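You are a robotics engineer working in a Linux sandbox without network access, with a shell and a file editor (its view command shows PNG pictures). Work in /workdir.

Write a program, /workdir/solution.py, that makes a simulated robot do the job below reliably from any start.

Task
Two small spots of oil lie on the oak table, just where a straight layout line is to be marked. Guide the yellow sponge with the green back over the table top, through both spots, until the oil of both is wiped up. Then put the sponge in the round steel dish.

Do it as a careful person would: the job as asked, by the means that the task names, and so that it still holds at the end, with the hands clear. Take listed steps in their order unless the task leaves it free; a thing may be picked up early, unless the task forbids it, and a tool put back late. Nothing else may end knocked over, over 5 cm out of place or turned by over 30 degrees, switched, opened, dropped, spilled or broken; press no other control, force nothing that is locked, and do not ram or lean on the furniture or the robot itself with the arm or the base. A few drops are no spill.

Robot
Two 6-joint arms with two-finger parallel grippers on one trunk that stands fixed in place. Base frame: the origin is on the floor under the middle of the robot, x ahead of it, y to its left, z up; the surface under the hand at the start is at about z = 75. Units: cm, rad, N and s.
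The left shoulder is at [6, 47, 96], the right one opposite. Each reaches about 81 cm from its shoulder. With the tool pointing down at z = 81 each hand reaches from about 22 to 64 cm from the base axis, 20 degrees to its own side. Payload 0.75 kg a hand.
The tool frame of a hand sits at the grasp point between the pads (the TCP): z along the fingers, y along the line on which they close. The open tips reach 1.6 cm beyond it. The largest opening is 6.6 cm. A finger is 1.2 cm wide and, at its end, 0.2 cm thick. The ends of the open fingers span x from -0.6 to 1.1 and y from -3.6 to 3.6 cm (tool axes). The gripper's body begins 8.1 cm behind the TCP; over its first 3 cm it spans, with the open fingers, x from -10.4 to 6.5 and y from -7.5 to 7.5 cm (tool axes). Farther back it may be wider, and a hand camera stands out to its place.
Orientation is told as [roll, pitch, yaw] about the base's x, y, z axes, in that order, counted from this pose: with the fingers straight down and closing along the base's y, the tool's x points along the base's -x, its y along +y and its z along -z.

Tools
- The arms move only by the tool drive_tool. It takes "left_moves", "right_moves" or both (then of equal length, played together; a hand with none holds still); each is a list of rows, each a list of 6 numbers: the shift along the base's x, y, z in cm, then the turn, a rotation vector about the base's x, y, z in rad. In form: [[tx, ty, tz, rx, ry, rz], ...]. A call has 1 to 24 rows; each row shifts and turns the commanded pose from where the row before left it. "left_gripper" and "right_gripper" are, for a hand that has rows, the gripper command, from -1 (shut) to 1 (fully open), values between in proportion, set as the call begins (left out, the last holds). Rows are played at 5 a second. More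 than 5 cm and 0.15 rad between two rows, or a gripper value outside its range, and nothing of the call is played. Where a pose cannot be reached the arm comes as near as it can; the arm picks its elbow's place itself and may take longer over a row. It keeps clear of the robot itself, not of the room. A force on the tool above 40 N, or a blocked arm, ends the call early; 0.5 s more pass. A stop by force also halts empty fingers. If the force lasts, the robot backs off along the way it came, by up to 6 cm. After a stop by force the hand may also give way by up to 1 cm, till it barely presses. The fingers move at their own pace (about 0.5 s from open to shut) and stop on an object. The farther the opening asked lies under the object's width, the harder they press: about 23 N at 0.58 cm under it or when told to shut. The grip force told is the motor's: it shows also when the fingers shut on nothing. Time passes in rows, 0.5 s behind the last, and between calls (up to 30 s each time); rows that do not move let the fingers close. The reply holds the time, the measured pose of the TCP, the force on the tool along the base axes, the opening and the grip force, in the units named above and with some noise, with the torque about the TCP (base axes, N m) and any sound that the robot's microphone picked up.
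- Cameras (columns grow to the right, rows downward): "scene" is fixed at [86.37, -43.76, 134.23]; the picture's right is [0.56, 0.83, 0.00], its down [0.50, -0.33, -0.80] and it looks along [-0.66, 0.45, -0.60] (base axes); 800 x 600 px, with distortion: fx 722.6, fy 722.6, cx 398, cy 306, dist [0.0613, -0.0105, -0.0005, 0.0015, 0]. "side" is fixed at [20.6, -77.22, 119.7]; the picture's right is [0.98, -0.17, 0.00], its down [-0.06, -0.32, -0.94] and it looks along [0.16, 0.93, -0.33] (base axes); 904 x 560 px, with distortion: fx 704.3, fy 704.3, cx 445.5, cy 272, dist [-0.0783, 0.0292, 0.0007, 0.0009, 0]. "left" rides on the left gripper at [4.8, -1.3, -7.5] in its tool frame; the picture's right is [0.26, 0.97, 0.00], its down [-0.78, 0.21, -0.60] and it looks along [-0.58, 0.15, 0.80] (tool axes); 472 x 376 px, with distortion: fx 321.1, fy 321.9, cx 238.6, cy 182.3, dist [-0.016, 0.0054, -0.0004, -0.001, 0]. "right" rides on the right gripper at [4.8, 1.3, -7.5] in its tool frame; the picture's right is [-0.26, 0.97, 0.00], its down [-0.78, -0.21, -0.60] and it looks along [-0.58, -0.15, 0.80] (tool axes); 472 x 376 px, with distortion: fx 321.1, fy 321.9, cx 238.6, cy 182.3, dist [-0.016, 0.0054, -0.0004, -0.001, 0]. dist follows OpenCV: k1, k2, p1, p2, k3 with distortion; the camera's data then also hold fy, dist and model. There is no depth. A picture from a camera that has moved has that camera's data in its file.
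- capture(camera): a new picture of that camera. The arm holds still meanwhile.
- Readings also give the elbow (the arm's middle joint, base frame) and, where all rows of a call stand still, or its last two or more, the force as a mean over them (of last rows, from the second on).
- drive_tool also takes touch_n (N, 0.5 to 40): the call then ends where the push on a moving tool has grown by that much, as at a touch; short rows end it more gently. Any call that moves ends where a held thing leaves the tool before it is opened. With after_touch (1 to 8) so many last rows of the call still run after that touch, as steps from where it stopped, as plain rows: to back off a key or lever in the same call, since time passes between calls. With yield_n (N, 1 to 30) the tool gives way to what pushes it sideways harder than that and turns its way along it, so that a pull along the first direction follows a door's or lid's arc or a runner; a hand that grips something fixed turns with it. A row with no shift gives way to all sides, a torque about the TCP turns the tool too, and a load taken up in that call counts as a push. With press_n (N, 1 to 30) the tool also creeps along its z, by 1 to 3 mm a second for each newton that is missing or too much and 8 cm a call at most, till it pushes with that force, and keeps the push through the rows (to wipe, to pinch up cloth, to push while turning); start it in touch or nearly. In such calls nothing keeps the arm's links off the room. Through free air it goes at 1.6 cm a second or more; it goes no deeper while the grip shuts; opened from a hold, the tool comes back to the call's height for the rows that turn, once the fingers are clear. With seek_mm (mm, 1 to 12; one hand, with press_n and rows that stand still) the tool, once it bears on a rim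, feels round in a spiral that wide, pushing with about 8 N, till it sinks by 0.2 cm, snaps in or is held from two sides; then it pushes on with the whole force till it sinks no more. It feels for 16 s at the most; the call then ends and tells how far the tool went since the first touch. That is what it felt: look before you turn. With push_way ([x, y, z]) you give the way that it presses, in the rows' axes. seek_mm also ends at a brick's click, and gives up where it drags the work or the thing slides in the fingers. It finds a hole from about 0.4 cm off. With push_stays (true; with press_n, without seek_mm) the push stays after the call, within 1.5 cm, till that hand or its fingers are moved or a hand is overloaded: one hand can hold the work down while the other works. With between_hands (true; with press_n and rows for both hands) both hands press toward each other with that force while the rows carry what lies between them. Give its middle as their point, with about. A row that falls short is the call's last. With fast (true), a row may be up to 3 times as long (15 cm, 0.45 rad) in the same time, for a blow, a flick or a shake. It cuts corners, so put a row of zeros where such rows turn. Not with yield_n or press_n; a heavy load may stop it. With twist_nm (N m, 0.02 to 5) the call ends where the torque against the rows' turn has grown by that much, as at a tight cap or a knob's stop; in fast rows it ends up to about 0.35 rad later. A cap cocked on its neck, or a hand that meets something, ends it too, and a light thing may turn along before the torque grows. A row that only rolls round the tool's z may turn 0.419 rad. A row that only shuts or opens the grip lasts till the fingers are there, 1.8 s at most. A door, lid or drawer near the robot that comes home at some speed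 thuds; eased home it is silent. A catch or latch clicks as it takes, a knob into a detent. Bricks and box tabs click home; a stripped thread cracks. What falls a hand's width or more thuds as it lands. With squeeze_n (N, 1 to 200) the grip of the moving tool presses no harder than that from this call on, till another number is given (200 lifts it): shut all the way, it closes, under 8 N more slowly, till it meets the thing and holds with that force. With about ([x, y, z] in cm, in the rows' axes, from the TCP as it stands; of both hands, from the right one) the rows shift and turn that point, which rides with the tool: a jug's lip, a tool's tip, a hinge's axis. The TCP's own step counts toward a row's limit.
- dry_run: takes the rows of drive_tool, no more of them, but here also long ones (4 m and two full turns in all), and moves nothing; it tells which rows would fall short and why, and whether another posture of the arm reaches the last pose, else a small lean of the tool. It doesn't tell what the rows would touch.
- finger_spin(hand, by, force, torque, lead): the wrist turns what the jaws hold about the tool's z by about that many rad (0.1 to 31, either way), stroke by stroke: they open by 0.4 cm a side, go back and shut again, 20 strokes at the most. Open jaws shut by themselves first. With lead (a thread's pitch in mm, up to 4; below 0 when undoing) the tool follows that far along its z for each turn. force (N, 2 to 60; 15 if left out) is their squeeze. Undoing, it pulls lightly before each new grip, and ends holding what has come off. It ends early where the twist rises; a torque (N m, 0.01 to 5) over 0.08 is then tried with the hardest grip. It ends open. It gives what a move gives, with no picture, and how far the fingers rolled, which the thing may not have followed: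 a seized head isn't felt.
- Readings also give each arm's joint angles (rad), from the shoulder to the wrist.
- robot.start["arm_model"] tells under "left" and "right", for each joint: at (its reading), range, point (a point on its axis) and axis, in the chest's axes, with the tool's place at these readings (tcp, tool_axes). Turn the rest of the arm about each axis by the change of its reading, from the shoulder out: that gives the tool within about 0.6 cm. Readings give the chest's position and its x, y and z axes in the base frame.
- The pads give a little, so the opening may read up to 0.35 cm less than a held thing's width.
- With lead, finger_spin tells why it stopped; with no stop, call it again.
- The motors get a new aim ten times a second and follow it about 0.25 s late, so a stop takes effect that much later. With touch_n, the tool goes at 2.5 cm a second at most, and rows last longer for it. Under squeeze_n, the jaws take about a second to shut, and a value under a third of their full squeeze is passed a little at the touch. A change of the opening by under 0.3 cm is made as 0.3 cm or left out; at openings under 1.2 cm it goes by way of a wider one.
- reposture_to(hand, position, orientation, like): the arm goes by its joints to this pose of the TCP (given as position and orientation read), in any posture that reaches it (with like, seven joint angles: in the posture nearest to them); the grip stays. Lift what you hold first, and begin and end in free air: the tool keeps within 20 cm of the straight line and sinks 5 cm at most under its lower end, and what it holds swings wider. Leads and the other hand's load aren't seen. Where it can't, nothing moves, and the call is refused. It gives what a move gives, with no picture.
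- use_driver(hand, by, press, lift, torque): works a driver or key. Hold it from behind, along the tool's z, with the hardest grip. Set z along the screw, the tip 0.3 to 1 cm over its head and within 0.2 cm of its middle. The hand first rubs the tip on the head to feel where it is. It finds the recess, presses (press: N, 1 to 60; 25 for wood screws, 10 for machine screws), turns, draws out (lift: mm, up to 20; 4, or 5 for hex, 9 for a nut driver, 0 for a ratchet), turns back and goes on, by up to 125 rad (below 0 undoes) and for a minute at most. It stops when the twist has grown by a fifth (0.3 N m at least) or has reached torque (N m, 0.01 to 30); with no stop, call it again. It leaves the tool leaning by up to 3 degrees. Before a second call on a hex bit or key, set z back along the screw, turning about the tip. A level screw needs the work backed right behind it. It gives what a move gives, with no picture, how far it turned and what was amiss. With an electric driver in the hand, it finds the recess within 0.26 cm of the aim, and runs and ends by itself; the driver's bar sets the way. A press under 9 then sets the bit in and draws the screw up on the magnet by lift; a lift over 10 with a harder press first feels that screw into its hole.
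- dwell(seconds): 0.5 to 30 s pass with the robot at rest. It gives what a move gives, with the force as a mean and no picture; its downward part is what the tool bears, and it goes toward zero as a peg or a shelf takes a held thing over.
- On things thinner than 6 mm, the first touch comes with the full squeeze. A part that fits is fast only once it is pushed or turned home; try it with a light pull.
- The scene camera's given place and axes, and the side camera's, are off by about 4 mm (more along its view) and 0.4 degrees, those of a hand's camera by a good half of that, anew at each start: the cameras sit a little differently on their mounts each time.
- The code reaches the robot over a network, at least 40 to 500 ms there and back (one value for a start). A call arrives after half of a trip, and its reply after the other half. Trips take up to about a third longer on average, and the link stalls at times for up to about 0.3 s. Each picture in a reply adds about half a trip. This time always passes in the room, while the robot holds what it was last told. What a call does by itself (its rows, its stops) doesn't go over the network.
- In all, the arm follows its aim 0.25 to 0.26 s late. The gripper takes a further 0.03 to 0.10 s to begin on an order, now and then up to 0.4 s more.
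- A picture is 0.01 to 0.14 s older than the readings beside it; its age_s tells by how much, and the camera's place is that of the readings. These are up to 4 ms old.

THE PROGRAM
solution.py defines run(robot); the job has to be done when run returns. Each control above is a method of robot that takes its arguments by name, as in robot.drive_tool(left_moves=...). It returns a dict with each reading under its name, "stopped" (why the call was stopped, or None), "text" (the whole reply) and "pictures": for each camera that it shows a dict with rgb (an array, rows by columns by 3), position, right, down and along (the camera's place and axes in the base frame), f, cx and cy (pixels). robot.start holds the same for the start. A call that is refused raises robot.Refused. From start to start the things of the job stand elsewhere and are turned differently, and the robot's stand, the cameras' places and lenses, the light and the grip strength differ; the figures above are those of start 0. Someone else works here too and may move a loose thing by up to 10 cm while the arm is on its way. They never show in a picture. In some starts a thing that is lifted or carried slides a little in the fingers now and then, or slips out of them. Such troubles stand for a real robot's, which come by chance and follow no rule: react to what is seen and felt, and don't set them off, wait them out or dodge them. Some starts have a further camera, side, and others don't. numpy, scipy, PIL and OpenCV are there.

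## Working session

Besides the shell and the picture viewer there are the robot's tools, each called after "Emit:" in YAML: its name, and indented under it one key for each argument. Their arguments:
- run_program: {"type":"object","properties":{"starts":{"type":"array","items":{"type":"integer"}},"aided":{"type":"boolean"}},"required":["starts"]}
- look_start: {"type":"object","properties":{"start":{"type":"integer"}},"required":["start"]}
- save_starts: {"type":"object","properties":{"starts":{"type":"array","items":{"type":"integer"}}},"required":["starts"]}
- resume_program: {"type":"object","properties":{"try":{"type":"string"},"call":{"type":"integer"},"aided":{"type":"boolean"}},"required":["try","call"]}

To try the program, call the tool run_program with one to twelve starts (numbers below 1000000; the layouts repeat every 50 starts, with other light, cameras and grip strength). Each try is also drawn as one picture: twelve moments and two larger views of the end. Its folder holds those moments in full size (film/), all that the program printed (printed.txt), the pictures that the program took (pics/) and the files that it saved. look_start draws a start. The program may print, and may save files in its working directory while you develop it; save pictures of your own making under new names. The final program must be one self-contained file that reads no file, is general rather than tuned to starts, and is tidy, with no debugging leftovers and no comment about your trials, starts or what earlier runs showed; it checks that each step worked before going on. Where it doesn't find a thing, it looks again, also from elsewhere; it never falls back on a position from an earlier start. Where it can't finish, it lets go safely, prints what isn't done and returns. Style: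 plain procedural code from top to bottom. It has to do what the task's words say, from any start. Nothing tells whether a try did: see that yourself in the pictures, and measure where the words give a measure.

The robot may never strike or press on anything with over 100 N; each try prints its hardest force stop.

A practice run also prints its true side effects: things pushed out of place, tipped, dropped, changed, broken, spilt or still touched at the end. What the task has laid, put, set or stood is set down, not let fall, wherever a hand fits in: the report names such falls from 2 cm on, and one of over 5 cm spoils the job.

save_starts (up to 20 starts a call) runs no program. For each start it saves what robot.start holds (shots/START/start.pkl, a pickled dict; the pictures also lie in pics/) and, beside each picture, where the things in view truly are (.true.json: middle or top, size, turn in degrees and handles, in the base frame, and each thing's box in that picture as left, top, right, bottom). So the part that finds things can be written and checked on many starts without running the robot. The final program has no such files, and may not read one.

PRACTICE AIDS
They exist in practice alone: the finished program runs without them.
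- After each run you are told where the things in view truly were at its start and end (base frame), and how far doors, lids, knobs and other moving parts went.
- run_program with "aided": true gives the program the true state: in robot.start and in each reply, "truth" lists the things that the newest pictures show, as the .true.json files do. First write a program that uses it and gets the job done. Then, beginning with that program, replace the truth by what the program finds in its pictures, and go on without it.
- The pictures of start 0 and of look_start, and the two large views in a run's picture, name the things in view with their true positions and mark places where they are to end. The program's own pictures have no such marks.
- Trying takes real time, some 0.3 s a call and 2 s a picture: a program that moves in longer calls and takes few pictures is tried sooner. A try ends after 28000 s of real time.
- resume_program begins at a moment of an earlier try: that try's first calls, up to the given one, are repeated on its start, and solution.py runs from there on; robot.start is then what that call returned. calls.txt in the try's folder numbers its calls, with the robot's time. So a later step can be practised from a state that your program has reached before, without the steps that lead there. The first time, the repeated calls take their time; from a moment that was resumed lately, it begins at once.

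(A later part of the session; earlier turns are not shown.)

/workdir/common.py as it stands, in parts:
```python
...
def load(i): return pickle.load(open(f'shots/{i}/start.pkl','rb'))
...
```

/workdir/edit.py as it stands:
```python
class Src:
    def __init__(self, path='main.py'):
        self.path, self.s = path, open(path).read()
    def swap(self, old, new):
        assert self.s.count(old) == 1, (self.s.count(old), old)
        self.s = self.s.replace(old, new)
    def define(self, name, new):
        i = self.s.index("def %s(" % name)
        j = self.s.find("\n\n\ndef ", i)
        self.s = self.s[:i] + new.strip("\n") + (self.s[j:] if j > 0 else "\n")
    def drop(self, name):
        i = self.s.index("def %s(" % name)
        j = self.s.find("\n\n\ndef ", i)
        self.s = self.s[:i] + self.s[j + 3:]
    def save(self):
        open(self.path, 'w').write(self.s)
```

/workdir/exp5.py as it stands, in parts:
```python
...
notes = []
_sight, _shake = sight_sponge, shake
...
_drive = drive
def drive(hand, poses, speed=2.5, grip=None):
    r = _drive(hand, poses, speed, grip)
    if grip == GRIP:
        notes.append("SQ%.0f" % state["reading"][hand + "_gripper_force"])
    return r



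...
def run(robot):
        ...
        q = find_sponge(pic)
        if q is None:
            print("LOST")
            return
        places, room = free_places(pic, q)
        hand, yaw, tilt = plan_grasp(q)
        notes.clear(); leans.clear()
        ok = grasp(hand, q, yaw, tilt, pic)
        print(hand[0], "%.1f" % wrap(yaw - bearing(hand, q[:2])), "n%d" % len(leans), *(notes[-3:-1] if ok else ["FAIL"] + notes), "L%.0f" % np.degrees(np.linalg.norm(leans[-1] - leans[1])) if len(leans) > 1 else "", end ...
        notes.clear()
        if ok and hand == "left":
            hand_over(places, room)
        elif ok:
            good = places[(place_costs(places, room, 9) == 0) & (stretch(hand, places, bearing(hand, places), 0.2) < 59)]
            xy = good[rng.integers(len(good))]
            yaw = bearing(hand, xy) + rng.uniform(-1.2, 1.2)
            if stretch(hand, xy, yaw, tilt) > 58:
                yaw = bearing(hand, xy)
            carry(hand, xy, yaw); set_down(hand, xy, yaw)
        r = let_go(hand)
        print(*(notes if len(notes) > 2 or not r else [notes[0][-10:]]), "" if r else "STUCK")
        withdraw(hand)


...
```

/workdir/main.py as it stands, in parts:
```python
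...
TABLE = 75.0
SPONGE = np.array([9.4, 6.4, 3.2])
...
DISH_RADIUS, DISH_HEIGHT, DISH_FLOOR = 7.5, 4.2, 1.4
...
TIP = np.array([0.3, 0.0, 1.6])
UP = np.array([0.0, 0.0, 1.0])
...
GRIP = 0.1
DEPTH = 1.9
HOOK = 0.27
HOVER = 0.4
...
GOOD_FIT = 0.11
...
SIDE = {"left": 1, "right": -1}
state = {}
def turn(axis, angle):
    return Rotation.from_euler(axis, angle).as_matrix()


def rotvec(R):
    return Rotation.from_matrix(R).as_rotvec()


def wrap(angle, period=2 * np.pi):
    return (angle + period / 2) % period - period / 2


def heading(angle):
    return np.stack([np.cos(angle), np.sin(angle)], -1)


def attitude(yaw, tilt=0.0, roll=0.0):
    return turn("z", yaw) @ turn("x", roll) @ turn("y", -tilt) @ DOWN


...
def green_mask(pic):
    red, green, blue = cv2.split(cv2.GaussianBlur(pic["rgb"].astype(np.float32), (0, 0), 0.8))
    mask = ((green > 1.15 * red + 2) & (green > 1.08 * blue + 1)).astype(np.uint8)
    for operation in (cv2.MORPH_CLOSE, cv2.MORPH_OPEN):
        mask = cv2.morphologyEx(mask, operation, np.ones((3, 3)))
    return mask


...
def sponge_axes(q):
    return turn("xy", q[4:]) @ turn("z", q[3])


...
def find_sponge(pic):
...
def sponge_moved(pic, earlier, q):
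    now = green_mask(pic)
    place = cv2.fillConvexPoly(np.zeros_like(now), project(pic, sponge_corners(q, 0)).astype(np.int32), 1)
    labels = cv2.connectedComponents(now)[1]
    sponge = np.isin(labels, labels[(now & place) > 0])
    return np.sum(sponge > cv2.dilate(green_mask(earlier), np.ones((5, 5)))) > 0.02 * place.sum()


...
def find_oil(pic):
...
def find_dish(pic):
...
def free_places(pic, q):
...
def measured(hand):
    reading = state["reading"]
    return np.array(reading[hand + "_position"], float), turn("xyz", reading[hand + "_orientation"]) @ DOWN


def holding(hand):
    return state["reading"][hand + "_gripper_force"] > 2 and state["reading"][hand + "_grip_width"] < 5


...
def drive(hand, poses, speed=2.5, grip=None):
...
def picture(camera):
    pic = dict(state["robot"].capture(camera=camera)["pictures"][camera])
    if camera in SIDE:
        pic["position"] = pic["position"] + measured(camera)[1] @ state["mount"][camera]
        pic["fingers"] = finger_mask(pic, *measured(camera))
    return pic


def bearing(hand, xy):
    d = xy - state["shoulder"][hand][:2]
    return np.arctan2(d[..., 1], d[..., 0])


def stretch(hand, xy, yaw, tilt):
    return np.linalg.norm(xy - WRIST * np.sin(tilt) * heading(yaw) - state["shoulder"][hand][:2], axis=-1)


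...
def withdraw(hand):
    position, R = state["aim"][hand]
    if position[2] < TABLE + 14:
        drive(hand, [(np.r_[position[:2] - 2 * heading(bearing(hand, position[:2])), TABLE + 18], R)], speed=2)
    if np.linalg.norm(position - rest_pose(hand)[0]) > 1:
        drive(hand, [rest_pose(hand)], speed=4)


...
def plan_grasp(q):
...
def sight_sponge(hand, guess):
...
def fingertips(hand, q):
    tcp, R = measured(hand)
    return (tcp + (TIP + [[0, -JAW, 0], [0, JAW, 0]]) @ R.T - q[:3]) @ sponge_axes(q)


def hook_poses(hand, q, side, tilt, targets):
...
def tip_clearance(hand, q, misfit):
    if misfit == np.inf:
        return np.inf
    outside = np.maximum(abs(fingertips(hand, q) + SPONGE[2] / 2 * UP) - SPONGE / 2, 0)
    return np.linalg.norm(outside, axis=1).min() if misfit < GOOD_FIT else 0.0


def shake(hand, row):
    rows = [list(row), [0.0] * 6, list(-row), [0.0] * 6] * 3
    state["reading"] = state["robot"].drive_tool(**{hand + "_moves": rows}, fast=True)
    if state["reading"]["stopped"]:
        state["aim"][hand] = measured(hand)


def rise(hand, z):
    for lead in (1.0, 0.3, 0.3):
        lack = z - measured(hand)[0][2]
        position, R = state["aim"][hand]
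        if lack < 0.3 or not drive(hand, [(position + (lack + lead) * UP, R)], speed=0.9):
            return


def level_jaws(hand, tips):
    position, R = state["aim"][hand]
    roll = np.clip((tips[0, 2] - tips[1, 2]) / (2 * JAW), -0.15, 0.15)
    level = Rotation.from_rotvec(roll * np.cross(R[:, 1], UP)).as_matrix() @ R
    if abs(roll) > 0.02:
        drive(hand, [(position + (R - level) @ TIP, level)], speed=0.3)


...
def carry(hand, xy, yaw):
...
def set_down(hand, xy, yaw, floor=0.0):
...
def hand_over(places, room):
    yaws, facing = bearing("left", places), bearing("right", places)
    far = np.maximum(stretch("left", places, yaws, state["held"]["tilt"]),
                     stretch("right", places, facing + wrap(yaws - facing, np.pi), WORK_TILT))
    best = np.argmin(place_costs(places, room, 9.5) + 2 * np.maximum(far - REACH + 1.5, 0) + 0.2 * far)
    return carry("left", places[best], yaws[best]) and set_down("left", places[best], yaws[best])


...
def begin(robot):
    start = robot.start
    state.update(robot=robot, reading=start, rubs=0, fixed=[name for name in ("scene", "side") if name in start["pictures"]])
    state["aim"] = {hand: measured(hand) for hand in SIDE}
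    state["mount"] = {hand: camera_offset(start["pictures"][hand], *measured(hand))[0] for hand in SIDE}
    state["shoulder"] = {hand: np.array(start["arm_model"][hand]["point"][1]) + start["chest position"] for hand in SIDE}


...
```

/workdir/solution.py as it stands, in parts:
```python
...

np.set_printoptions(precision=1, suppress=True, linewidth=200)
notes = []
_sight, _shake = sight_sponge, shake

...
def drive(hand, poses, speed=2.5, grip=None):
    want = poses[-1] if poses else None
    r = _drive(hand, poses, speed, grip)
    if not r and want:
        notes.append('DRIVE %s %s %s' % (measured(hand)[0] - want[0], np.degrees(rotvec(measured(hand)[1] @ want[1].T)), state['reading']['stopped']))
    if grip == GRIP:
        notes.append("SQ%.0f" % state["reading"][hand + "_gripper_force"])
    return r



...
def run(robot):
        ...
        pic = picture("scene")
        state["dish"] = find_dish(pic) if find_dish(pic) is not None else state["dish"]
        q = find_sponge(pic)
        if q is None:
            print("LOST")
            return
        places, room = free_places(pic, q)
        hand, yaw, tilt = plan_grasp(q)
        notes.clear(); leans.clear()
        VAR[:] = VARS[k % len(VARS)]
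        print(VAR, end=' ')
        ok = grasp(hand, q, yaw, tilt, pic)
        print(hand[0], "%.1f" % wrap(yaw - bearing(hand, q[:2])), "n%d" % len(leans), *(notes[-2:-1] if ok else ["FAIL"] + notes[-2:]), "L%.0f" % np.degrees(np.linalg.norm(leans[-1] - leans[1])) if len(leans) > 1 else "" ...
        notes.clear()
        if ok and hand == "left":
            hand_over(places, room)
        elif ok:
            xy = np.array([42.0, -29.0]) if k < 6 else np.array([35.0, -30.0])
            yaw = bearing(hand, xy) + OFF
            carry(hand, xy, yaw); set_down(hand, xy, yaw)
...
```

```bash
cd /workdir && cat > e.py <<'EOF'
from edit import Src
s = Src()
s.swap("HOOK = 0.27\n", "HOOK = 0.24\n")
s.define("grasp", '''
def straddle(hand, q, side, tilt):
    untouched, hooked = q, False
    for leeway in (3.5, 1.0, 1.0) + (1.5,) * 7:
        before = q
        q, misfit = sight_sponge(hand, before)
        if misfit > GOOD_FIT or np.linalg.norm(q[:2] - before[:2]) > leeway or abs(q[3] - before[3]) > leeway / 7:
            break
        tips = fingertips(hand, q)
        gap, height = side * tips[max(side, 0), 1] - SPONGE[1] / 2, tips[max(side, 0), 2]
        if height > -0.25 and not hooked:
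            untouched = q
        if np.linalg.norm(q[4:] - untouched[4:]) > 0.1:
            break
        if hooked and tips[:, 2].max() < -1.5:
            centred = np.ptp(tips[:, 2]) < 0.8 and np.all(abs(tips[:, :2].mean(0)) < [1.5, 0.45])
            return (untouched, q) if centred else None
        if hooked:
            targets, speed = [(0.05, -DEPTH, 0)], 0.3
        elif height > 2.8 or gap < -0.25:
            targets, speed = [(1.1, 1.5, HOOK)], 0.8
        elif height > -0.25:
            targets, speed = [(0.5, -0.55, HOOK)], 0.4
        elif gap > 0.25:
            targets, speed = [(-0.25, height + 0.2 * (height < -0.5), HOOK)], 0.25
        else:
            targets, speed, hooked = [(-0.25, -0.5, 0.03), (-0.3, -1.1, 0)], 0.25, True
        if not drive(hand, hook_poses(hand, q, side, tilt, targets), speed):
            break
    return None


def grasp(hand, seen, yaw, tilt, scene):
    side = 1 if wrap(yaw - bearing(hand, seen[:2])) > 0 else -1
    R = attitude(yaw, tilt, -side * HOOK)
    above = seen[:3] + 5 * UP - R @ TIP
    high = above + np.r_[-3 * heading(bearing(hand, seen[:2])) * (stretch(hand, seen[:2], yaw, tilt) > 35), 7]
    if not (drive(hand, [(high, R)], speed=4, grip=1) and drive(hand, [(above, R)], speed=1.5)):
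        return False
    if sponge_moved(picture("scene"), scene, seen):
        return False
    sightings = straddle(hand, np.r_[seen[:3], yaw, 0, 0], side, tilt)
    if sightings is None:
        return False
    untouched, q = sightings
    depth = -fingertips(hand, q)[:, 2].min()
    drive(hand, [], grip=GRIP)
    tcp, R = measured(hand)
    pitch = np.arcsin(R[:, 2] @ sponge_axes(q)[:, 0])
    raised = q[2] - TABLE - SPONGE[2]
    state["held"] = {
        "shift": untouched[:2] - seen[:2],
        "ahead": (q[:2] - tcp[:2]) @ heading(q[3]),
        "floor": tcp[2] - (raised if seen[2] > TABLE + SPONGE[2] + 0.5 else 0),
        "spare": SPONGE[2] - depth,
        "R": turn("z", -q[3]) @ turn("xy", np.clip(untouched[4:], -0.05, 0.05)) @ attitude(q[3], pitch),
        "yaw": q[3],
        "tilt": tilt,
        "outline": green_mask(picture(hand))}
    return holding(hand)
''')
s.define("let_go", '''
def let_go(hand):
    drive(hand, [], grip=1)
    low, (tcp, R) = state["aim"][hand][0], measured(hand)
    across, along = R[:, 1], np.cross(R[:, 1], UP)
    shakes = np.r_[0, 0, 0, 0.4 * UP], np.r_[3 * along, 0, 0, 0], np.r_[0, 0, 0, 0.3 * along]
    q, misfit = sight_sponge(hand, np.r_[tcp + 0.3 * UP, np.arctan2(along[1], along[0]), 0, 0])
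    if tip_clearance(hand, q, misfit) > 0.6:
        return True
    tips = fingertips(hand, q) if misfit < GOOD_FIT else np.full((2, 3), -DEPTH)
    resting = tcp[2] - tips[:, 2].mean()
    level_jaws(hand, tips)
    for attempt in range(9):
        rise(hand, resting + 1.4)
        q, misfit = sight_sponge(hand, q)
        if tip_clearance(hand, q, misfit) > 0.6:
            return True
        position, R = state["aim"][hand]
        depths = -fingertips(hand, q)[:, 2] if misfit < GOOD_FIT else np.zeros(2)
        if depths.min() < -0.6 and attempt % 3 < 2:
            drive(hand, [(position + 1.3 * np.sign(depths[1] - depths[0]) * across + 0.3 * UP, R)], speed=0.7)
        elif depths.min() > 0.7:
            drive(hand, [], grip=GRIP)
            drive(hand, [(np.r_[low[:2], resting - depths.mean() + 0.9], R)], speed=0.7)
            drive(hand, [], grip=1)
        else:
            shake(hand, shakes[attempt % 3])
    return False
''')
s.save()
EOF
python3 e.py && python3 - <<'EOF'
s = open('/workdir/exp5.py').read()
s = s.replace('*(notes[-3:-1] if ok else ["FAIL"] + notes)', '*([n.split()[2] for n in notes[2:-1]] if ok else ["FAIL"] + notes[-3:])')
s = s.replace("    r = _drive(hand, poses, speed, grip)\n", "    want = poses[-1] if poses else None\n    r = _drive(hand, poses, speed, grip)\n    if not r and want:\n        notes.append('DRIVE %s %s %s' % (measured(hand)[0] - want[0], np.degrees(rotvec(measured(hand)[1] @ want[1].T)), state['reading']['stopped']))\n")
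s = s.replace("            xy = good[rng.integers(len(good))]\n", "            xy = good[rng.integers(len(good))] if k > 3 else np.array([42.0, -29.0])\n")
s = s.replace("rng.uniform(-1.2, 1.2)", "(rng.uniform(-1.2, 1.2) if k > 3 else 0.45 * (-1) ** k)")
s = s.replace('"n%d" % len(leans), ', '"d%.0f" % stretch(hand, q[:2], 0, 0), ')
open('/workdir/exp5.py', 'w').write(s)
EOF
cat main.py exp5.py > solution.py
```

```text
(no output)
```

Emit:
run_program:
  starts: [15,23,21,22]
  aided: true

```text
start 15: the program ran to its end; ended at 186 s after 122 calls; force stops 0; side effects: sponge was laid on the spill, not wiped over it; picture: runs/023_start15/film.png
truly, at the start (base frame, cm): sponge middle [44.5, 8.8, 76.6]; parts dish top [52.0, -15.0, 76.4], turned -90.0 degrees; hex key middle [49.5, 19.0, 75.2], turned -86.0 degrees; green practice cube middle [49.3, 29.7, 76.8], turned -88.0 degrees; steel parts dish middle [52.0, -15.0, 77.1], turned -90.0 degrees; blue practice cube middle [49.3, 33.5, 76.8], turned -90.0 degrees; cube tray middle [51.2, 33.5, 75.8], turned -90.0 degrees; black practice cube middle [53.1, 33.5, 76.8], turned -89.0 degrees; red practice cube middle [49.3, 37.3, 76.8], turned -92.0 degrees; yellow practice cube middle [53.1, 37.3, 76.8], turned -91.0 degrees
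truly, at the end (base frame, cm): sponge middle [42.8, -28.5, 78.3]; parts dish top [52.0, -15.0, 76.4], turned -90.0 degrees; red practice cube middle [49.3, 37.3, 76.8], turned -92.0 degrees; blue practice cube middle [49.3, 33.5, 76.8], turned -90.0 degrees; thumb screw middle [52.5, 44.8, 76.4], turned -90.0 degrees; green practice cube middle [49.3, 29.7, 76.8], turned -88.0 degrees; yellow practice cube middle [53.1, 37.3, 76.8], turned -91.0 degrees; thumb screw middle [52.5, 48.4, 76.4], turned -90.0 degrees; cube tray middle [51.2, 33.5, 75.8], turned -90.0 degrees; black practice cube middle [53.1, 33.5, 76.8], turned -89.0 degrees; thumb screw middle [52.5, 52.0, 76.4], turned -90.0 degrees; hex key middle [49.5, 19.0, 75.2], turned -86.0 degrees; yellow box stop release knob middle [68.5, 34.7, 87.4], turned to -0.0 degrees (shut 0.0, open 40.0); yellow box stop button middle [68.5, 34.7, 86.2], slid to -0.0 (shut 0.0, open 0.5); steel parts dish middle [52.0, -15.0, 77.1], turned -90.0 degrees; yellow stop box middle [68.5, 35.4, 82.3], turned -90.0 degrees
truly, parts that move: yellow box stop release knob turns from 0 (shut) to 40 (open) degrees: -0 at the start, -0 to -0 on the way, -0 at the end; yellow box stop button slides from 0 (shut) to 5 (open) mm: -0 at the start, -0 to -0 on the way, -0 at the end
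l 0.5 d54 0.7/-0.8] 0.7/-0.8] -1.2/-1.3] -1.8/-1.9] L0 | -1.0/-1.0] 
r 1.0 d55 0.9/-0.6] 1.0/-0.6] -1.1/-1.1] -1.8/-1.8] L0 |  0.0/-0.7] 
r -0.4 d41 FAIL [0.5 -0.5 -0.7/0.9] [0.0 -0.0 -0.8/0.7] [0.7 -0.5 -1.2/-0.7] L6 | -1.3/-0.7] 
r -0.4 d41 FAIL [0.3 0.0 -0.6/0.9] [0.7 -0.6 -1.0/-0.7] [0.4 -0.2 -4.1/-1.1] L29 | [0.4 -0.2 -4.1/-1.1] [-0.4 -4.7 1.9/1.8 m1.3] SHAKE [-1.0 1.2 3.7/3.5 m0.7] SHAKE [0.4 1.6 3.0/3.1 m0.7] SHAKE [1.5 1.1 6.1/5.4 m0.8] SHAKE [1.0 1.1 6.7/6.2 m0.8] SHAKE [0.1 2.0 1.5/1.8 m0.6] SHAKE [1.6 1.1 4.2/3.7 m0.7] SHAKE [2.4 1.1 5.5/4.3 m0.8] SHAKE [0.7 1.4 4.3/4.0 m0.7] SHAKE STUCK
LOST

start 23: the program ran to its end; ended at 225 s after 159 calls; force stops 0; side effects: none; picture: runs/023_start23/film.png
truly, at the start (base frame, cm): sponge middle [42.8, 6.9, 76.6]; parts dish top [52.0, -10.0, 76.4], turned -90.0 degrees; hex key middle [49.5, 24.0, 75.2], turned -86.0 degrees; steel parts dish middle [52.0, -10.0, 77.1], turned -90.0 degrees; green practice cube middle [49.3, 34.7, 76.8], turned -88.0 degrees; blue practice cube middle [49.3, 38.5, 76.8], turned -90.0 degrees; black practice cube middle [53.1, 38.5, 76.8], turned -89.0 degrees; cube tray middle [51.2, 38.5, 75.8], turned -90.0 degrees; red practice cube middle [49.3, 42.3, 76.8], turned -92.0 degrees
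truly, at the end (base frame, cm): sponge middle [40.8, -20.9, 78.3]; parts dish top [52.0, -10.0, 76.4], turned -90.0 degrees; turntable power switch middle [30.2, -65.0, 82.3], turned to 0.0 degrees (shut 0.0, open 60.0); red practice cube middle [49.3, 42.3, 76.8], turned -92.0 degrees; blue practice cube middle [49.3, 38.5, 76.8], turned -90.0 degrees; green practice cube middle [49.3, 34.7, 76.8], turned -88.0 degrees; yellow practice cube middle [53.1, 42.3, 76.8], turned -91.0 degrees; cube tray middle [51.2, 38.5, 75.8], turned -90.0 degrees; black practice cube middle [53.1, 38.5, 76.8], turned -89.0 degrees; thumb screw middle [52.5, 49.8, 76.4], turned -90.0 degrees; thumb screw middle [52.5, 53.4, 76.4], turned -90.0 degrees; thumb screw middle [52.5, 57.0, 76.4], turned -90.0 degrees; hex key middle [49.5, 24.0, 75.2], turned -86.0 degrees; turntable disc middle [44.5, -76.0, 82.2], turned to 0.0 degrees (shut 0.0, open 360.0); yellow box stop release knob middle [68.5, 39.7, 87.4], turned to -0.0 degrees (shut 0.0, open 40.0); yellow box stop button middle [68.5, 39.7, 86.2], slid to -0.0 (shut 0.0, open 0.5)
truly, parts that move: yellow box stop release knob turns from 0 (shut) to 40 (open) degrees: -0 at the start, -0 to -0 on the way, -0 at the end; yellow box stop button slides from 0 (shut) to 5 (open) mm: -0 at the start, -0 to -0 on the way, -0 at the end; turntable power switch turns from 0 (shut) to 60 (open) degrees: 0 at the start, 0 to 0 on the way, 0 at the end; turntable disc turns from 0 (shut) to 360 (open) degrees: 0 at the start, 0 to 0 on the way, 0 at the end
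l 0.3 d55 1.1/-0.5] 0.8/-0.7] -1.3/-1.3] -1.9/-1.9] L1 | [-0.2 0.0 -1.2/-1.3] [-0.9 -0.1 -0.2/1.8] [-0.9 -0.2 -0.3/2.1] [-0.9 -0.3 -0.3/2.4] SHAKE [-0.7 1.4 2.6/2.6] 
r 1.1 d54 1.2/-0.4] 0.7/-0.9] -0.9/-0.9] -1.9/-1.9] L1 | [0.3 0.1 -1.4/-1.7] [-0.4 0.0 1.1/-0.2] [-0.5 0.2 1.7/-0.2] [-0.6 0.2 1.9/-0.2] SHAKE [-0.4 0.1 1.4/-0.2] [-0.4 0.1 1.4/-0.2] [-0.4 0.1 1.4/-0.2] SHAKE [-0.5 -2.4 3.5/3.5] 
r -0.5 d44 FAIL [0.7 -0.4 -0.4/1.1] [0.4 0.1 -0.5/1.1] [0.1 -0.2 -1.7/-0.8] L7 | -1.7/-0.8] 
r -0.5 d44 FAIL [0.5 -0.4 -0.5/1.1] [0.1 0.0 -0.5/1.0] [0.3 -0.1 -1.7/-0.8] L8 | -1.8/-0.8] 
r -0.4 d44 FAIL [0.2 0.0 -0.6/1.0] [0.2 -0.3 -1.5/-0.9] [0.1 -0.1 -3.5/-1.4] L23 | [0.1 -0.1 -3.5/-1.4] [-1.1 0.7 5.2/4.4 m1.3] SHAKE [0.3 0.8 6.9/6.1 m0.9] SHAKE [-2.1 1.1 6.3/6.1 m1.1] SHAKE [-3.6 0.7 8.6/8.4 m1.2] SHAKE [-2.2 0.8 10.3/9.8 m1.3] SHAKE [-0.9 1.1 7.1/6.7 m1.2] SHAKE [-3.0 0.8 9.1/8.9 m1.2] SHAKE [-2.9 0.8 9.5/9.2 m1.2] SHAKE [-0.9 1.1 7.3/6.9 m1.2] SHAKE STUCK
LOST

start 21: the program ran to its end; ended at 353 s after 244 calls; force stops 0; side effects: sponge was let fall 3 cm into its place; picture: runs/023_start21/film.png
truly, at the start (base frame, cm): sponge middle [37.7, 7.1, 76.6]; parts dish top [50.8, -7.8, 76.4], turned 2.0 degrees; hex key middle [49.5, 24.0, 75.2], turned -86.0 degrees; steel parts dish middle [50.8, -7.8, 77.1], turned 2.0 degrees; green practice cube middle [49.3, 34.7, 76.8], turned -88.0 degrees; blue practice cube middle [49.3, 38.5, 76.8], turned -90.0 degrees; black practice cube middle [53.1, 38.5, 76.8], turned -89.0 degrees; cube tray middle [51.2, 38.5, 75.8], turned -90.0 degrees; red practice cube middle [49.3, 42.3, 76.8], turned -92.0 degrees
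truly, at the end (base frame, cm): sponge middle [51.3, -19.9, 76.6]; parts dish top [50.8, -7.8, 76.4], turned 2.0 degrees; turntable power switch middle [30.2, -65.0, 82.3], turned to 0.0 degrees (shut 0.0, open 60.0); red practice cube middle [49.3, 42.3, 76.8], turned -92.0 degrees; blue practice cube middle [49.3, 38.5, 76.8], turned -90.0 degrees; green practice cube middle [49.3, 34.7, 76.8], turned -88.0 degrees; turntable mode switch middle [30.2, -70.5, 82.3], turned to 0.0 degrees (shut 0.0, open 60.0); yellow practice cube middle [53.1, 42.3, 76.8], turned -91.0 degrees; cube tray middle [51.2, 38.5, 75.8], turned -90.0 degrees; black practice cube middle [53.1, 38.5, 76.8], turned -89.0 degrees; thumb screw middle [52.5, 49.8, 76.4], turned -90.0 degrees; thumb screw middle [52.5, 53.4, 76.4], turned -90.0 degrees; thumb screw middle [52.5, 57.0, 76.4], turned -90.0 degrees; turntable speed switch middle [30.2, -76.0, 82.3], turned to 0.0 degrees (shut 0.0, open 60.0); hex key middle [49.5, 24.0, 75.2], turned -86.0 degrees; turntable disc middle [44.5, -76.0, 82.2], turned to 0.0 degrees (shut 0.0, open 360.0)
truly, parts that move: yellow box stop release knob turns from 0 (shut) to 40 (open) degrees: -0 at the start, -0 to -0 on the way, -0 at the end; turntable power switch turns from 0 (shut) to 60 (open) degrees: 0 at the start, 0 to 0 on the way, 0 at the end; turntable mode switch turns from 0 (shut) to 60 (open) degrees: 0 at the start, 0 to 0 on the way, 0 at the end; turntable speed switch turns from 0 (shut) to 60 (open) degrees: 0 at the start, 0 to 0 on the way, 0 at the end; turntable disc turns from 0 (shut) to 360 (open) degrees: 0 at the start, 0 to 0 on the way, 0 at the end; yellow box stop button slides from 0 (shut) to 5 (open) mm: -0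 at the start, -0 to -0 on the way, -0 at the end; laptop power key slides from 0 (shut) to 1 (open) mm: -0 at the start, -0 to -0 on the way, -0 at the end
r 0.3 d62 1.2/-0.4] 1.2/-0.4] -0.6/-0.6] -1.6/-1.6] L1 | -1.5/-1.3] 
r 0.3 d40 0.8/-0.8] 1.0/-0.6] -0.7/-0.6] -1.5/-1.4] -2.0/-2.1] L1 | -1.9/-1.9] 
r -0.5 d40 -0.8/0.8] -0.6/1.0] -1.2/-1.4] -1.8/-1.9] L1 | -0.8/-0.6] 
r 0.3 d41 0.7/-0.9] 0.9/-0.7] -0.9/-0.8] -1.5/-1.5] -1.9/-2.0] L0 | -1.9/-1.9] 
r -0.5 d40 -0.7/0.9] -0.6/0.9] -1.4/-1.4] -1.9/-1.9] L1 | -1.5/-1.5] 
r -0.8 d29 -0.7/0.8] -0.6/1.0] -1.3/-1.3] -1.8/-1.8] L1 | [0.3 -0.0 -1.5/-1.5] [0.3 0.0 0.5/-0.5] SHAKE [0.3 0.0 1.0/-0.7] [0.1 0.3 1.9/-0.7] SHAKE [0.1 -1.3 2.9/3.0] 
r -0.8 d37 -0.6/0.9] -0.6/1.0] -1.2/-1.2] -1.9/-1.9] L1 | -0.6/-0.6] 
r 1.0 d32 0.8/-0.8] 0.9/-0.7] -0.9/-0.9] -1.7/-1.6] L1 | [0.5 -0.0 -1.8/-2.0] [0.2 0.2 1.9/-0.3] [0.2 0.2 2.1/-0.3] [0.2 0.2 2.1/-0.3] SHAKE [-0.1 -1.6 4.0/4.1]

start 22: the program ran to its end; ended at 334 s after 242 calls; force stops 0; side effects: sponge was laid on the spill, not wiped over it; picture: runs/023_start22/film.png
truly, at the start (base frame, cm): sponge middle [36.0, 15.8, 76.6]; parts dish top [52.0, -5.0, 76.4], turned -90.0 degrees; hex key middle [49.5, 29.0, 75.2], turned -86.0 degrees; steel parts dish middle [52.0, -5.0, 77.1], turned -90.0 degrees; green practice cube middle [49.3, 39.7, 76.8], turned -88.0 degrees; blue practice cube middle [49.3, 43.5, 76.8], turned -90.0 degrees
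truly, at the end (base frame, cm): sponge middle [39.3, -28.1, 76.6]; parts dish top [52.0, -5.0, 76.4], turned -90.0 degrees; turntable power switch middle [30.2, -60.0, 82.3], turned to 0.0 degrees (shut 0.0, open 60.0); turntable mode switch middle [30.2, -65.5, 82.3], turned to 0.0 degrees (shut 0.0, open 60.0); blue practice cube middle [49.3, 43.5, 76.8], turned -90.0 degrees; red practice cube middle [49.3, 47.3, 76.8], turned -92.0 degrees; green practice cube middle [49.3, 39.7, 76.8], turned -88.0 degrees; turntable speed switch middle [30.2, -71.0, 82.3], turned to 0.0 degrees (shut 0.0, open 60.0); cube tray middle [51.2, 43.5, 75.8], turned -90.0 degrees; black practice cube middle [53.1, 43.5, 76.8], turned -89.0 degrees; turntable disc middle [44.5, -71.0, 82.2], turned to 0.0 degrees (shut 0.0, open 360.0); hex key middle [49.5, 29.0, 75.2], turned -86.0 degrees; turntable reset button middle [30.2, -76.5, 81.7], slid to -0.0 (shut 0.0, open 0.3); turntable start button middle [30.2, -82.0, 81.7], slid to -0.0 (shut 0.0, open 0.3)
truly, parts that move: turntable power switch turns from 0 (shut) to 60 (open) degrees: 0 at the start, 0 to 0 on the way, 0 at the end; turntable mode switch turns from 0 (shut) to 60 (open) degrees: 0 at the start, 0 to 0 on the way, 0 at the end; turntable speed switch turns from 0 (shut) to 60 (open) degrees: 0 at the start, 0 to 0 on the way, 0 at the end; turntable disc turns from 0 (shut) to 360 (open) degrees: 0 at the start, 0 to 0 on the way, 0 at the end; turntable reset button slides from 0 (shut) to 3 (open) mm: -0 at the start, -0 to -0 on the way, -0 at the end; turntable start button slides from 0 (shut) to 3 (open) mm: -0 at the start, -0 to -0 on the way, -0 at the end; yellow box stop button slides from 0 (shut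) to 5 (open) mm: -0 at the start, -0 to -0 on the way, -0 at the end; yellow box stop release knob turns from 0 (shut) to 40 (open) degrees: -0 at the start, -0 to -0 on the way, -0 at the end
l 1.2 d43 1.0/-0.6] 0.9/-0.7] -1.2/-1.2] -1.9/-1.9] L1 | -1.5/-1.5] 
r 1.0 d59 0.8/-0.8] 0.7/-0.9] -1.3/-1.2] -2.0/-2.0] L1 | [0.2 0.0 -0.3/-0.5] [-0.2 0.0 0.3/-0.1] SHAKE [-0.1 0.1 0.6/-0.1] SHAKE [0.3 -0.6 2.1/1.8] 
r -0.5 d41 -0.8/0.8] -0.6/1.0] -0.9/-0.9] -1.8/-1.7] L1 | -1.0/-1.1] 
r 0.4 d40 0.9/-0.6] 0.8/-0.7] -1.3/-1.4] -1.9/-1.9] L1 | [0.3 0.0 -1.0/-1.1] [-0.2 0.1 0.7/-0.1] [-0.2 0.1 0.7/-0.1] [-0.2 0.1 0.7/-0.1] SHAKE [-0.6 -1.1 3.5/3.5] 
r -0.6 d43 -0.6/1.0] -0.6/1.0] -1.1/-1.1] -1.8/-1.8] L1 | [0.1 0.1 -1.7/-1.7] [-0.1 -0.0 -0.0/0.7] [-0.0 -0.0 -0.1/0.5] SHAKE [-0.3 0.0 -0.1/0.1] SHAKE [-0.1 -0.9 1.7/1.7] 
r 0.5 d36 0.9/-0.7] 0.7/-0.9] -1.3/-1.3] -1.9/-1.9] L1 | -1.3/-1.4] 
r 0.2 d33 0.9/-0.6] 0.8/-0.8] -1.0/-1.1] -2.0/-2.0] L1 | -1.8/-1.8] 
r 1.1 d40 0.9/-0.7] 0.8/-0.8] -1.2/-1.3] -1.8/-1.8] L0 | -1.1/-1.3]
```

```bash
cd /workdir && python3 - <<'EOF'
m = open('/workdir/main.py').read()
old = '''        if not drive(hand, hook_poses(hand, q, side, tilt, targets), speed):
            break
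'''
assert old in m
m = m.replace(old, '''        if TRACE and len(targets) == 2:
            trace(hand, q, side, tilt, targets)
            return None
''' + old)
s = open('/workdir/exp5.py').read()
s = s[:s.index("def run")] + '''
TRACE = []


def trace(hand, q0, side, tilt, targets):
    a0, R0 = state["aim"][hand]
    (a1, R1), _ = hook_poses(hand, q0, side, tilt, targets)
    q = q0
    for f in np.linspace(0, 1, 7):
        if f:
            drive(hand, [(a0 + f * (a1 - a0), Rotation.from_rotvec(f * rotvec(R1 @ R0.T)).as_matrix() @ R0)], 0.25)
        q, m = _sight(hand, q)
        r = state["robot"].capture(camera="scene")
        t = [t for t in r["truth"] if t["name"] == "sponge"]
        true = (np.array(t[0]["centre"]) - q0[:3]) @ sponge_axes(q0) if t else None
        h = max(side, 0)
        np.set_printoptions(precision=2)
        print("read", fingertips(hand, q0)[h], "seen", fingertips(hand, q)[h], "far %.2f" % fingertips(hand, q)[1 - h, 2], "q", (q[:3] - q0[:3]) @ sponge_axes(q0), np.degrees(rotvec(sponge_axes(q0).T @ sponge_axes(q))).round(1), "true", true, "j", np.array(r[hand + "_joint angles"])[[0, -3, -2, -1]])


def run(robot):
    begin(robot)
    for hand in SIDE:
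        withdraw(hand)
    state["oil"] = find_oil(robot.start["pictures"]["scene"])
    for k in range(4):
        pic = picture("scene")
        state["dish"] = find_dish(pic) if find_dish(pic) is not None else state["dish"]
        q = find_sponge(pic)
        places, room = free_places(pic, q)
        hand, yaw, tilt = plan_grasp(q)
        ok = grasp(hand, q, yaw, tilt, pic)
        print(hand, ok)
        if ok and hand == "left":
            hand_over(places, room)
        elif ok:
            xy = np.array([42.0, -29.0])
            yaw = bearing(hand, xy) - 0.45
            carry(hand, xy, yaw); set_down(hand, xy, yaw)
            TRACE.append(1)
        let_go(hand)
        withdraw(hand)
        if TRACE and not ok:
            return
'''
open('/workdir/solution.py', 'w').write(m + s)
EOF
```

```text
(no output)
```

Emit:
run_program:
  starts: [15,23]
  aided: true

```text
start 15: the program crashed; ended at 118 s after 83 calls; force stops 0; side effects: sponge is still touched; sponge was laid on the spill, not wiped over it; picture: runs/024_start15/film.png
truly, at the start (base frame, cm): sponge middle [44.5, 8.8, 76.6]; parts dish top [52.0, -15.0, 76.4], turned -90.0 degrees; hex key middle [49.5, 19.0, 75.2], turned -86.0 degrees; green practice cube middle [49.3, 29.7, 76.8], turned -88.0 degrees; steel parts dish middle [52.0, -15.0, 77.1], turned -90.0 degrees; blue practice cube middle [49.3, 33.5, 76.8], turned -90.0 degrees; cube tray middle [51.2, 33.5, 75.8], turned -90.0 degrees; black practice cube middle [53.1, 33.5, 76.8], turned -89.0 degrees; red practice cube middle [49.3, 37.3, 76.8], turned -92.0 degrees; yellow practice cube middle [53.1, 37.3, 76.8], turned -91.0 degrees
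truly, at the end (base frame, cm): sponge middle [42.3, -28.3, 76.6]; parts dish top [52.0, -15.0, 76.4], turned -90.0 degrees; steel parts dish middle [52.0, -15.0, 77.1], turned -90.0 degrees; red practice cube middle [49.3, 37.3, 76.8], turned -92.0 degrees; blue practice cube middle [49.3, 33.5, 76.8], turned -90.0 degrees; green practice cube middle [49.3, 29.7, 76.8], turned -88.0 degrees; thumb screw middle [52.5, 44.8, 76.4], turned -90.0 degrees; yellow practice cube middle [53.1, 37.3, 76.8], turned -91.0 degrees; thumb screw middle [52.5, 48.4, 76.4], turned -90.0 degrees; cube tray middle [51.2, 33.5, 75.8], turned -90.0 degrees; black practice cube middle [53.1, 33.5, 76.8], turned -89.0 degrees; thumb screw middle [52.5, 52.0, 76.4], turned -90.0 degrees; hex key middle [49.5, 19.0, 75.2], turned -86.0 degrees; yellow box stop release knob middle [68.5, 34.7, 87.4], turned to -0.0 degrees (shut 0.0, open 40.0); yellow box stop button middle [68.5, 34.7, 86.2], slid to -0.0 (shut 0.0, open 0.5); yellow stop box middle [68.5, 35.4, 82.3], turned -90.0 degrees
truly, parts that move: yellow box stop release knob turns from 0 (shut) to 40 (open) degrees: -0 at the start, -0 to -0 on the way, -0 at the end; yellow box stop button slides from 0 (shut) to 5 (open) mm: -0 at the start, -0 to -0 on the way, -0 at the end
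left True
right True
Traceback (most recent call last):
  File "solution.py", line 815, in run
    ok = grasp(hand, q, yaw, tilt, pic)
  File "solution.py", line 465, in grasp
    sightings = straddle(hand, np.r_[seen[:3], yaw, 0, 0], side, tilt)
  File "solution.py", line 449, in straddle
    trace(hand, q, side, tilt, targets)
    ~~~~~^^^^^^^^^^^^^^^^^^^^^^^^^^^^^^
  File "solution.py", line 801, in trace
    print("read", fingertips(hand, q0)[h], "seen", fingertips(hand, q)[h], "far %.2f" % fingertips(hand, q)[1 - h, 2], "q", (q[:3] - q0[:3]) @ sponge_axes(q0), np.degrees(rotvec(sponge_axes(q0).T @ sponge_axes(q))).round(1), "true", true, "j", np.array(r[hand + "_joint angles"])[[0, -3, -2, -1]])
                                                                                                                                                                                                                                                             ~^^^^^^^^^^^^^^^^^^^^^^^^
KeyError: 'right_joint angles'

start 23: the program crashed; ended at 101 s after 73 calls; force stops 0; side effects: none; picture: runs/024_start23/film.png
truly, at the start (base frame, cm): sponge middle [42.8, 6.9, 76.6]; parts dish top [52.0, -10.0, 76.4], turned -90.0 degrees; hex key middle [49.5, 24.0, 75.2], turned -86.0 degrees; steel parts dish middle [52.0, -10.0, 77.1], turned -90.0 degrees; green practice cube middle [49.3, 34.7, 76.8], turned -88.0 degrees; blue practice cube middle [49.3, 38.5, 76.8], turned -90.0 degrees; black practice cube middle [53.1, 38.5, 76.8], turned -89.0 degrees; cube tray middle [51.2, 38.5, 75.8], turned -90.0 degrees; red practice cube middle [49.3, 42.3, 76.8], turned -92.0 degrees
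truly, at the end (base frame, cm): sponge middle [41.6, -28.3, 76.6]; parts dish top [52.0, -10.0, 76.4], turned -90.0 degrees; steel parts dish middle [52.0, -10.0, 77.1], turned -90.0 degrees; red practice cube middle [49.3, 42.3, 76.8], turned -92.0 degrees; blue practice cube middle [49.3, 38.5, 76.8], turned -90.0 degrees; green practice cube middle [49.3, 34.7, 76.8], turned -88.0 degrees; yellow practice cube middle [53.1, 42.3, 76.8], turned -91.0 degrees; cube tray middle [51.2, 38.5, 75.8], turned -90.0 degrees; black practice cube middle [53.1, 38.5, 76.8], turned -89.0 degrees; thumb screw middle [52.5, 49.8, 76.4], turned -90.0 degrees; thumb screw middle [52.5, 53.4, 76.4], turned -90.0 degrees; thumb screw middle [52.5, 57.0, 76.4], turned -90.0 degrees; turntable power switch middle [30.2, -65.0, 82.3], turned to 0.0 degrees (shut 0.0, open 60.0); hex key middle [49.5, 24.0, 75.2], turned -86.0 degrees; yellow box stop release knob middle [68.5, 39.7, 87.4], turned to -0.0 degrees (shut 0.0, open 40.0); yellow box stop button middle [68.5, 39.7, 86.2], slid to -0.0 (shut 0.0, open 0.5)
truly, parts that move: yellow box stop release knob turns from 0 (shut) to 40 (open) degrees: -0 at the start, -0 to -0 on the way, -0 at the end; yellow box stop button slides from 0 (shut) to 5 (open) mm: -0 at the start, -0 to -0 on the way, -0 at the end; turntable power switch turns from 0 (shut) to 60 (open) degrees: 0 at the start, 0 to 0 on the way, 0 at the end
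left True
right True
Traceback (most recent call last):
  File "solution.py", line 815, in run
    ok = grasp(hand, q, yaw, tilt, pic)
  File "solution.py", line 465, in grasp
    sightings = straddle(hand, np.r_[seen[:3], yaw, 0, 0], side, tilt)
  File "solution.py", line 449, in straddle
    trace(hand, q, side, tilt, targets)
    ~~~~~^^^^^^^^^^^^^^^^^^^^^^^^^^^^^^
  File "solution.py", line 801, in trace
    print("read", fingertips(hand, q0)[h], "seen", fingertips(hand, q)[h], "far %.2f" % fingertips(hand, q)[1 - h, 2], "q", (q[:3] - q0[:3]) @ sponge_axes(q0), np.degrees(rotvec(sponge_axes(q0).T @ sponge_axes(q))).round(1), "true", true, "j", np.array(r[hand + "_joint angles"])[[0, -3, -2, -1]])
                                                                                                                                                                                                                                                             ~^^^^^^^^^^^^^^^^^^^^^^^^
KeyError: 'right_joint angles'
```

```bash
cd /workdir && python3 -c "
from common import load
print([k for k in load(0) if 'joint' in k])" && sed -i 's/r\[hand + "_joint angles"\]/[v for k, v in r.items() if "joint" in k and hand in k][0]/' solution.py && grep -c 'if "joint" in k' solution.py
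```

```text
['left_joint angles', 'right_joint angles']
1
```

Emit:
run_program:
  starts: [15,23]
  aided: true

```text
start 15: the program crashed; ended at 130 s after 88 calls; force stops 0; side effects: sponge is still touched; picture: runs/025_start15/film.png
truly, at the start (base frame, cm): sponge middle [44.5, 8.8, 76.6]; parts dish top [52.0, -15.0, 76.4], turned -90.0 degrees; hex key middle [49.5, 19.0, 75.2], turned -86.0 degrees; green practice cube middle [49.3, 29.7, 76.8], turned -88.0 degrees; steel parts dish middle [52.0, -15.0, 77.1], turned -90.0 degrees; blue practice cube middle [49.3, 33.5, 76.8], turned -90.0 degrees; cube tray middle [51.2, 33.5, 75.8], turned -90.0 degrees; black practice cube middle [53.1, 33.5, 76.8], turned -89.0 degrees; red practice cube middle [49.3, 37.3, 76.8], turned -92.0 degrees; yellow practice cube middle [53.1, 37.3, 76.8], turned -91.0 degrees
truly, at the end (base frame, cm): sponge middle [42.0, -23.6, 76.6]; parts dish top [52.0, -15.0, 76.4], turned -90.0 degrees; steel parts dish middle [52.0, -15.0, 77.1], turned -90.0 degrees; red practice cube middle [49.3, 37.3, 76.8], turned -92.0 degrees; blue practice cube middle [49.3, 33.5, 76.8], turned -90.0 degrees; thumb screw middle [52.5, 44.8, 76.4], turned -90.0 degrees; green practice cube middle [49.3, 29.7, 76.8], turned -88.0 degrees; yellow practice cube middle [53.1, 37.3, 76.8], turned -91.0 degrees; thumb screw middle [52.5, 48.4, 76.4], turned -90.0 degrees; cube tray middle [51.2, 33.5, 75.8], turned -90.0 degrees; black practice cube middle [53.1, 33.5, 76.8], turned -89.0 degrees; thumb screw middle [52.5, 52.0, 76.4], turned -90.0 degrees; hex key middle [49.5, 19.0, 75.2], turned -86.0 degrees; yellow box stop release knob middle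 [68.5, 34.7, 87.4], turned to -0.0 degrees (shut 0.0, open 40.0); yellow box stop button middle [68.5, 34.7, 86.2], slid to -0.0 (shut 0.0, open 0.5); yellow stop box middle [68.5, 35.4, 82.3], turned -90.0 degrees
truly, parts that move: yellow box stop release knob turns from 0 (shut) to 40 (open) degrees: -0 at the start, -0 to -0 on the way, -0 at the end; yellow box stop button slides from 0 (shut) to 5 (open) mm: -0 at the start, -0 to -0 on the way, -0 at the end
left True
right True
Traceback (most recent call last):
  File "solution.py", line 815, in run
    ok = grasp(hand, q, yaw, tilt, pic)
  File "solution.py", line 465, in grasp
    sightings = straddle(hand, np.r_[seen[:3], yaw, 0, 0], side, tilt)
  File "solution.py", line 449, in straddle
    trace(hand, q, side, tilt, targets)
    ~~~~~^^^^^^^^^^^^^^^^^^^^^^^^^^^^^^
  File "solution.py", line 801, in trace
    print("read", fingertips(hand, q0)[h], "seen", fingertips(hand, q)[h], "far %.2f" % fingertips(hand, q)[1 - h, 2], "q", (q[:3] - q0[:3]) @ sponge_axes(q0), np.degrees(rotvec(sponge_axes(q0).T @ sponge_axes(q))).round(1), "true", true, "j", np.array([v for k, v in r.items() if "joint" in k and hand in k][0])[[0, -3, -2, -1]])
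                                                                                                                                                                                                                                                             ~~~~~~~~~~~~~~~~~~~~~~~~~~~~~~~~~~~~~~~~~~~~~~~~~~~~~~~^^^
IndexError: list index out of range

start 23: the program crashed; ended at 119 s after 86 calls; force stops 0; side effects: none; picture: runs/025_start23/film.png
truly, at the start (base frame, cm): sponge middle [42.8, 6.9, 76.6]; parts dish top [52.0, -10.0, 76.4], turned -90.0 degrees; hex key middle [49.5, 24.0, 75.2], turned -86.0 degrees; steel parts dish middle [52.0, -10.0, 77.1], turned -90.0 degrees; green practice cube middle [49.3, 34.7, 76.8], turned -88.0 degrees; blue practice cube middle [49.3, 38.5, 76.8], turned -90.0 degrees; black practice cube middle [53.1, 38.5, 76.8], turned -89.0 degrees; cube tray middle [51.2, 38.5, 75.8], turned -90.0 degrees; red practice cube middle [49.3, 42.3, 76.8], turned -92.0 degrees
truly, at the end (base frame, cm): sponge middle [39.4, -24.8, 76.6]; parts dish top [52.0, -10.0, 76.4], turned -90.0 degrees; steel parts dish middle [52.0, -10.0, 77.1], turned -90.0 degrees; red practice cube middle [49.3, 42.3, 76.8], turned -92.0 degrees; blue practice cube middle [49.3, 38.5, 76.8], turned -90.0 degrees; green practice cube middle [49.3, 34.7, 76.8], turned -88.0 degrees; yellow practice cube middle [53.1, 42.3, 76.8], turned -91.0 degrees; cube tray middle [51.2, 38.5, 75.8], turned -90.0 degrees; black practice cube middle [53.1, 38.5, 76.8], turned -89.0 degrees; thumb screw middle [52.5, 49.8, 76.4], turned -90.0 degrees; thumb screw middle [52.5, 53.4, 76.4], turned -90.0 degrees; thumb screw middle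 [52.5, 57.0, 76.4], turned -90.0 degrees; hex key middle [49.5, 24.0, 75.2], turned -86.0 degrees; turntable power switch middle [30.2, -65.0, 82.3], turned to 0.0 degrees (shut 0.0, open 60.0); yellow box stop release knob middle [68.5, 39.7, 87.4], turned to -0.0 degrees (shut 0.0, open 40.0); yellow box stop button middle [68.5, 39.7, 86.2], slid to -0.0 (shut 0.0, open 0.5)
truly, parts that move: yellow box stop release knob turns from 0 (shut) to 40 (open) degrees: -0 at the start, -0 to -0 on the way, -0 at the end; yellow box stop button slides from 0 (shut) to 5 (open) mm: -0 at the start, -0 to -0 on the way, -0 at the end; turntable power switch turns from 0 (shut) to 60 (open) degrees: 0 at the start, 0 to 0 on the way, 0 at the end
left True
right True
Traceback (most recent call last):
  File "solution.py", line 815, in run
    ok = grasp(hand, q, yaw, tilt, pic)
  File "solution.py", line 465, in grasp
    sightings = straddle(hand, np.r_[seen[:3], yaw, 0, 0], side, tilt)
  File "solution.py", line 449, in straddle
    trace(hand, q, side, tilt, targets)
    ~~~~~^^^^^^^^^^^^^^^^^^^^^^^^^^^^^^
  File "solution.py", line 801, in trace
    print("read", fingertips(hand, q0)[h], "seen", fingertips(hand, q)[h], "far %.2f" % fingertips(hand, q)[1 - h, 2], "q", (q[:3] - q0[:3]) @ sponge_axes(q0), np.degrees(rotvec(sponge_axes(q0).T @ sponge_axes(q))).round(1), "true", true, "j", np.array([v for k, v in r.items() if "joint" in k and hand in k][0])[[0, -3, -2, -1]])
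                                                                                                                                                                                                                                                             ~~~~~~~~~~~~~~~~~~~~~~~~~~~~~~~~~~~~~~~~~~~~~~~~~~~~~~~^^^
IndexError: list index out of range
```

```bash
cd /workdir && cp solution.py trace_old.py && cat > e.py <<'EOF'
from edit import Src
s = Src()
s.swap("HOVER = 0.4\n", "")
s.swap("floor + HOVER", "floor")
s.swap("dish + 0.5 * heading(yaw)", "dish + 0.7 * heading(yaw)")
s.define("let_go", '''
def slide(hand, way, distance, height):
    start, R = measured(hand)[0], state["aim"][hand][1]
    sag = 1.5 * max(0.0, -way[:2] @ heading(bearing(hand, start[:2])))
    for _ in range(8):
        position = measured(hand)[0]
        rest = distance - (position - start) @ way
        step = min(rest, 1.4) * way + np.clip(height - position[2] + sag, -0.6, 1.6) * UP
        sag = 0.0
        if rest < 0.3 or not drive(hand, [(state["aim"][hand][0] + step, R)], speed=0.7):
            return


def slide_off(hand, q, back):
    place = q[:2]
    beyond, depth = (0.3, 1.6) if np.linalg.norm(place - state["dish"]) < DISH_RADIUS else (1.8, 2.2)
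    for attempt in range(3):
        if attempt:
            position, R = state["aim"][hand]
            drive(hand, [], grip=GRIP)
            drive(hand, [(np.r_[position[:2] + place - q[:2], measured(hand)[0][2]], R)], speed=0.7)
            drive(hand, [], grip=1)
            q, misfit = sight_sponge(hand, np.r_[place, q[2:]])
            if misfit > GOOD_FIT:
                break
        tips = fingertips(hand, q)
        along, _, height = tips.mean(0)
        level_jaws(hand, tips)
        slide(hand, back, along + SPONGE[0] / 2 + beyond, measured(hand)[0][2] + np.clip(-depth - height, -0.8, 0.6))
        q, misfit = sight_sponge(hand, q)
        if misfit > GOOD_FIT or fingertips(hand, q)[:, 0].mean() < 0.6 - SPONGE[0] / 2:
            break
    return q


def let_go(hand):
    was_holding = holding(hand)
    drive(hand, [], grip=1)
    tcp, R = measured(hand)
    along = np.cross(R[:, 1], UP)
    q, misfit = sight_sponge(hand, np.r_[tcp + 0.3 * UP, np.arctan2(along[1], along[0]), 0, 0])
    if tip_clearance(hand, q, misfit) > 0.6:
        return True
    clear_height = tcp[2] + 1.4 + (-fingertips(hand, q)[:, 2].mean() if misfit < GOOD_FIT else DEPTH)
    if was_holding and misfit < GOOD_FIT:
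        q = slide_off(hand, q, -along)
    for row in (np.r_[0, 0, 0, 0.4 * UP], np.r_[0, 0, 0, 0.4 * UP], np.r_[0, 0, 0, 0.3 * along], np.r_[3 * R[:, 1], 0, 0, 0]) * 2:
        rise(hand, clear_height)
        q, misfit = sight_sponge(hand, q)
        if tip_clearance(hand, q, misfit) > 0.6:
            return True
        shake(hand, row)
    return False
''')
s.save()
EOF
python3 e.py && python3 - <<'EOF'
m = open('/workdir/main.py').read()
old = '''        if not drive(hand, hook_poses(hand, q, side, tilt, targets), speed):
            break
'''
m = m.replace(old, '''        if TRACE and len(targets) == 2:
            trace(hand, q, side, tilt, targets)
            return None
''' + old)
t = open('/workdir/trace_old.py').read()
t = t[t.index("\n\nnp.set_printoptions(precision=1"):].replace('[v for k, v in r.items() if "joint" in k and hand in k][0]', 'state["reading"][hand + "_joint angles"]')
t = t.replace("        let_go(hand)\n", "        notes.clear()\n        let_go(hand)\n        print(*notes)\n")
open('/workdir/solution.py', 'w').write(m + t)
EOF
python3 -m pyflakes solution.py 2>&1 | head
```

```text
python3.13: No module named pyflakes
```

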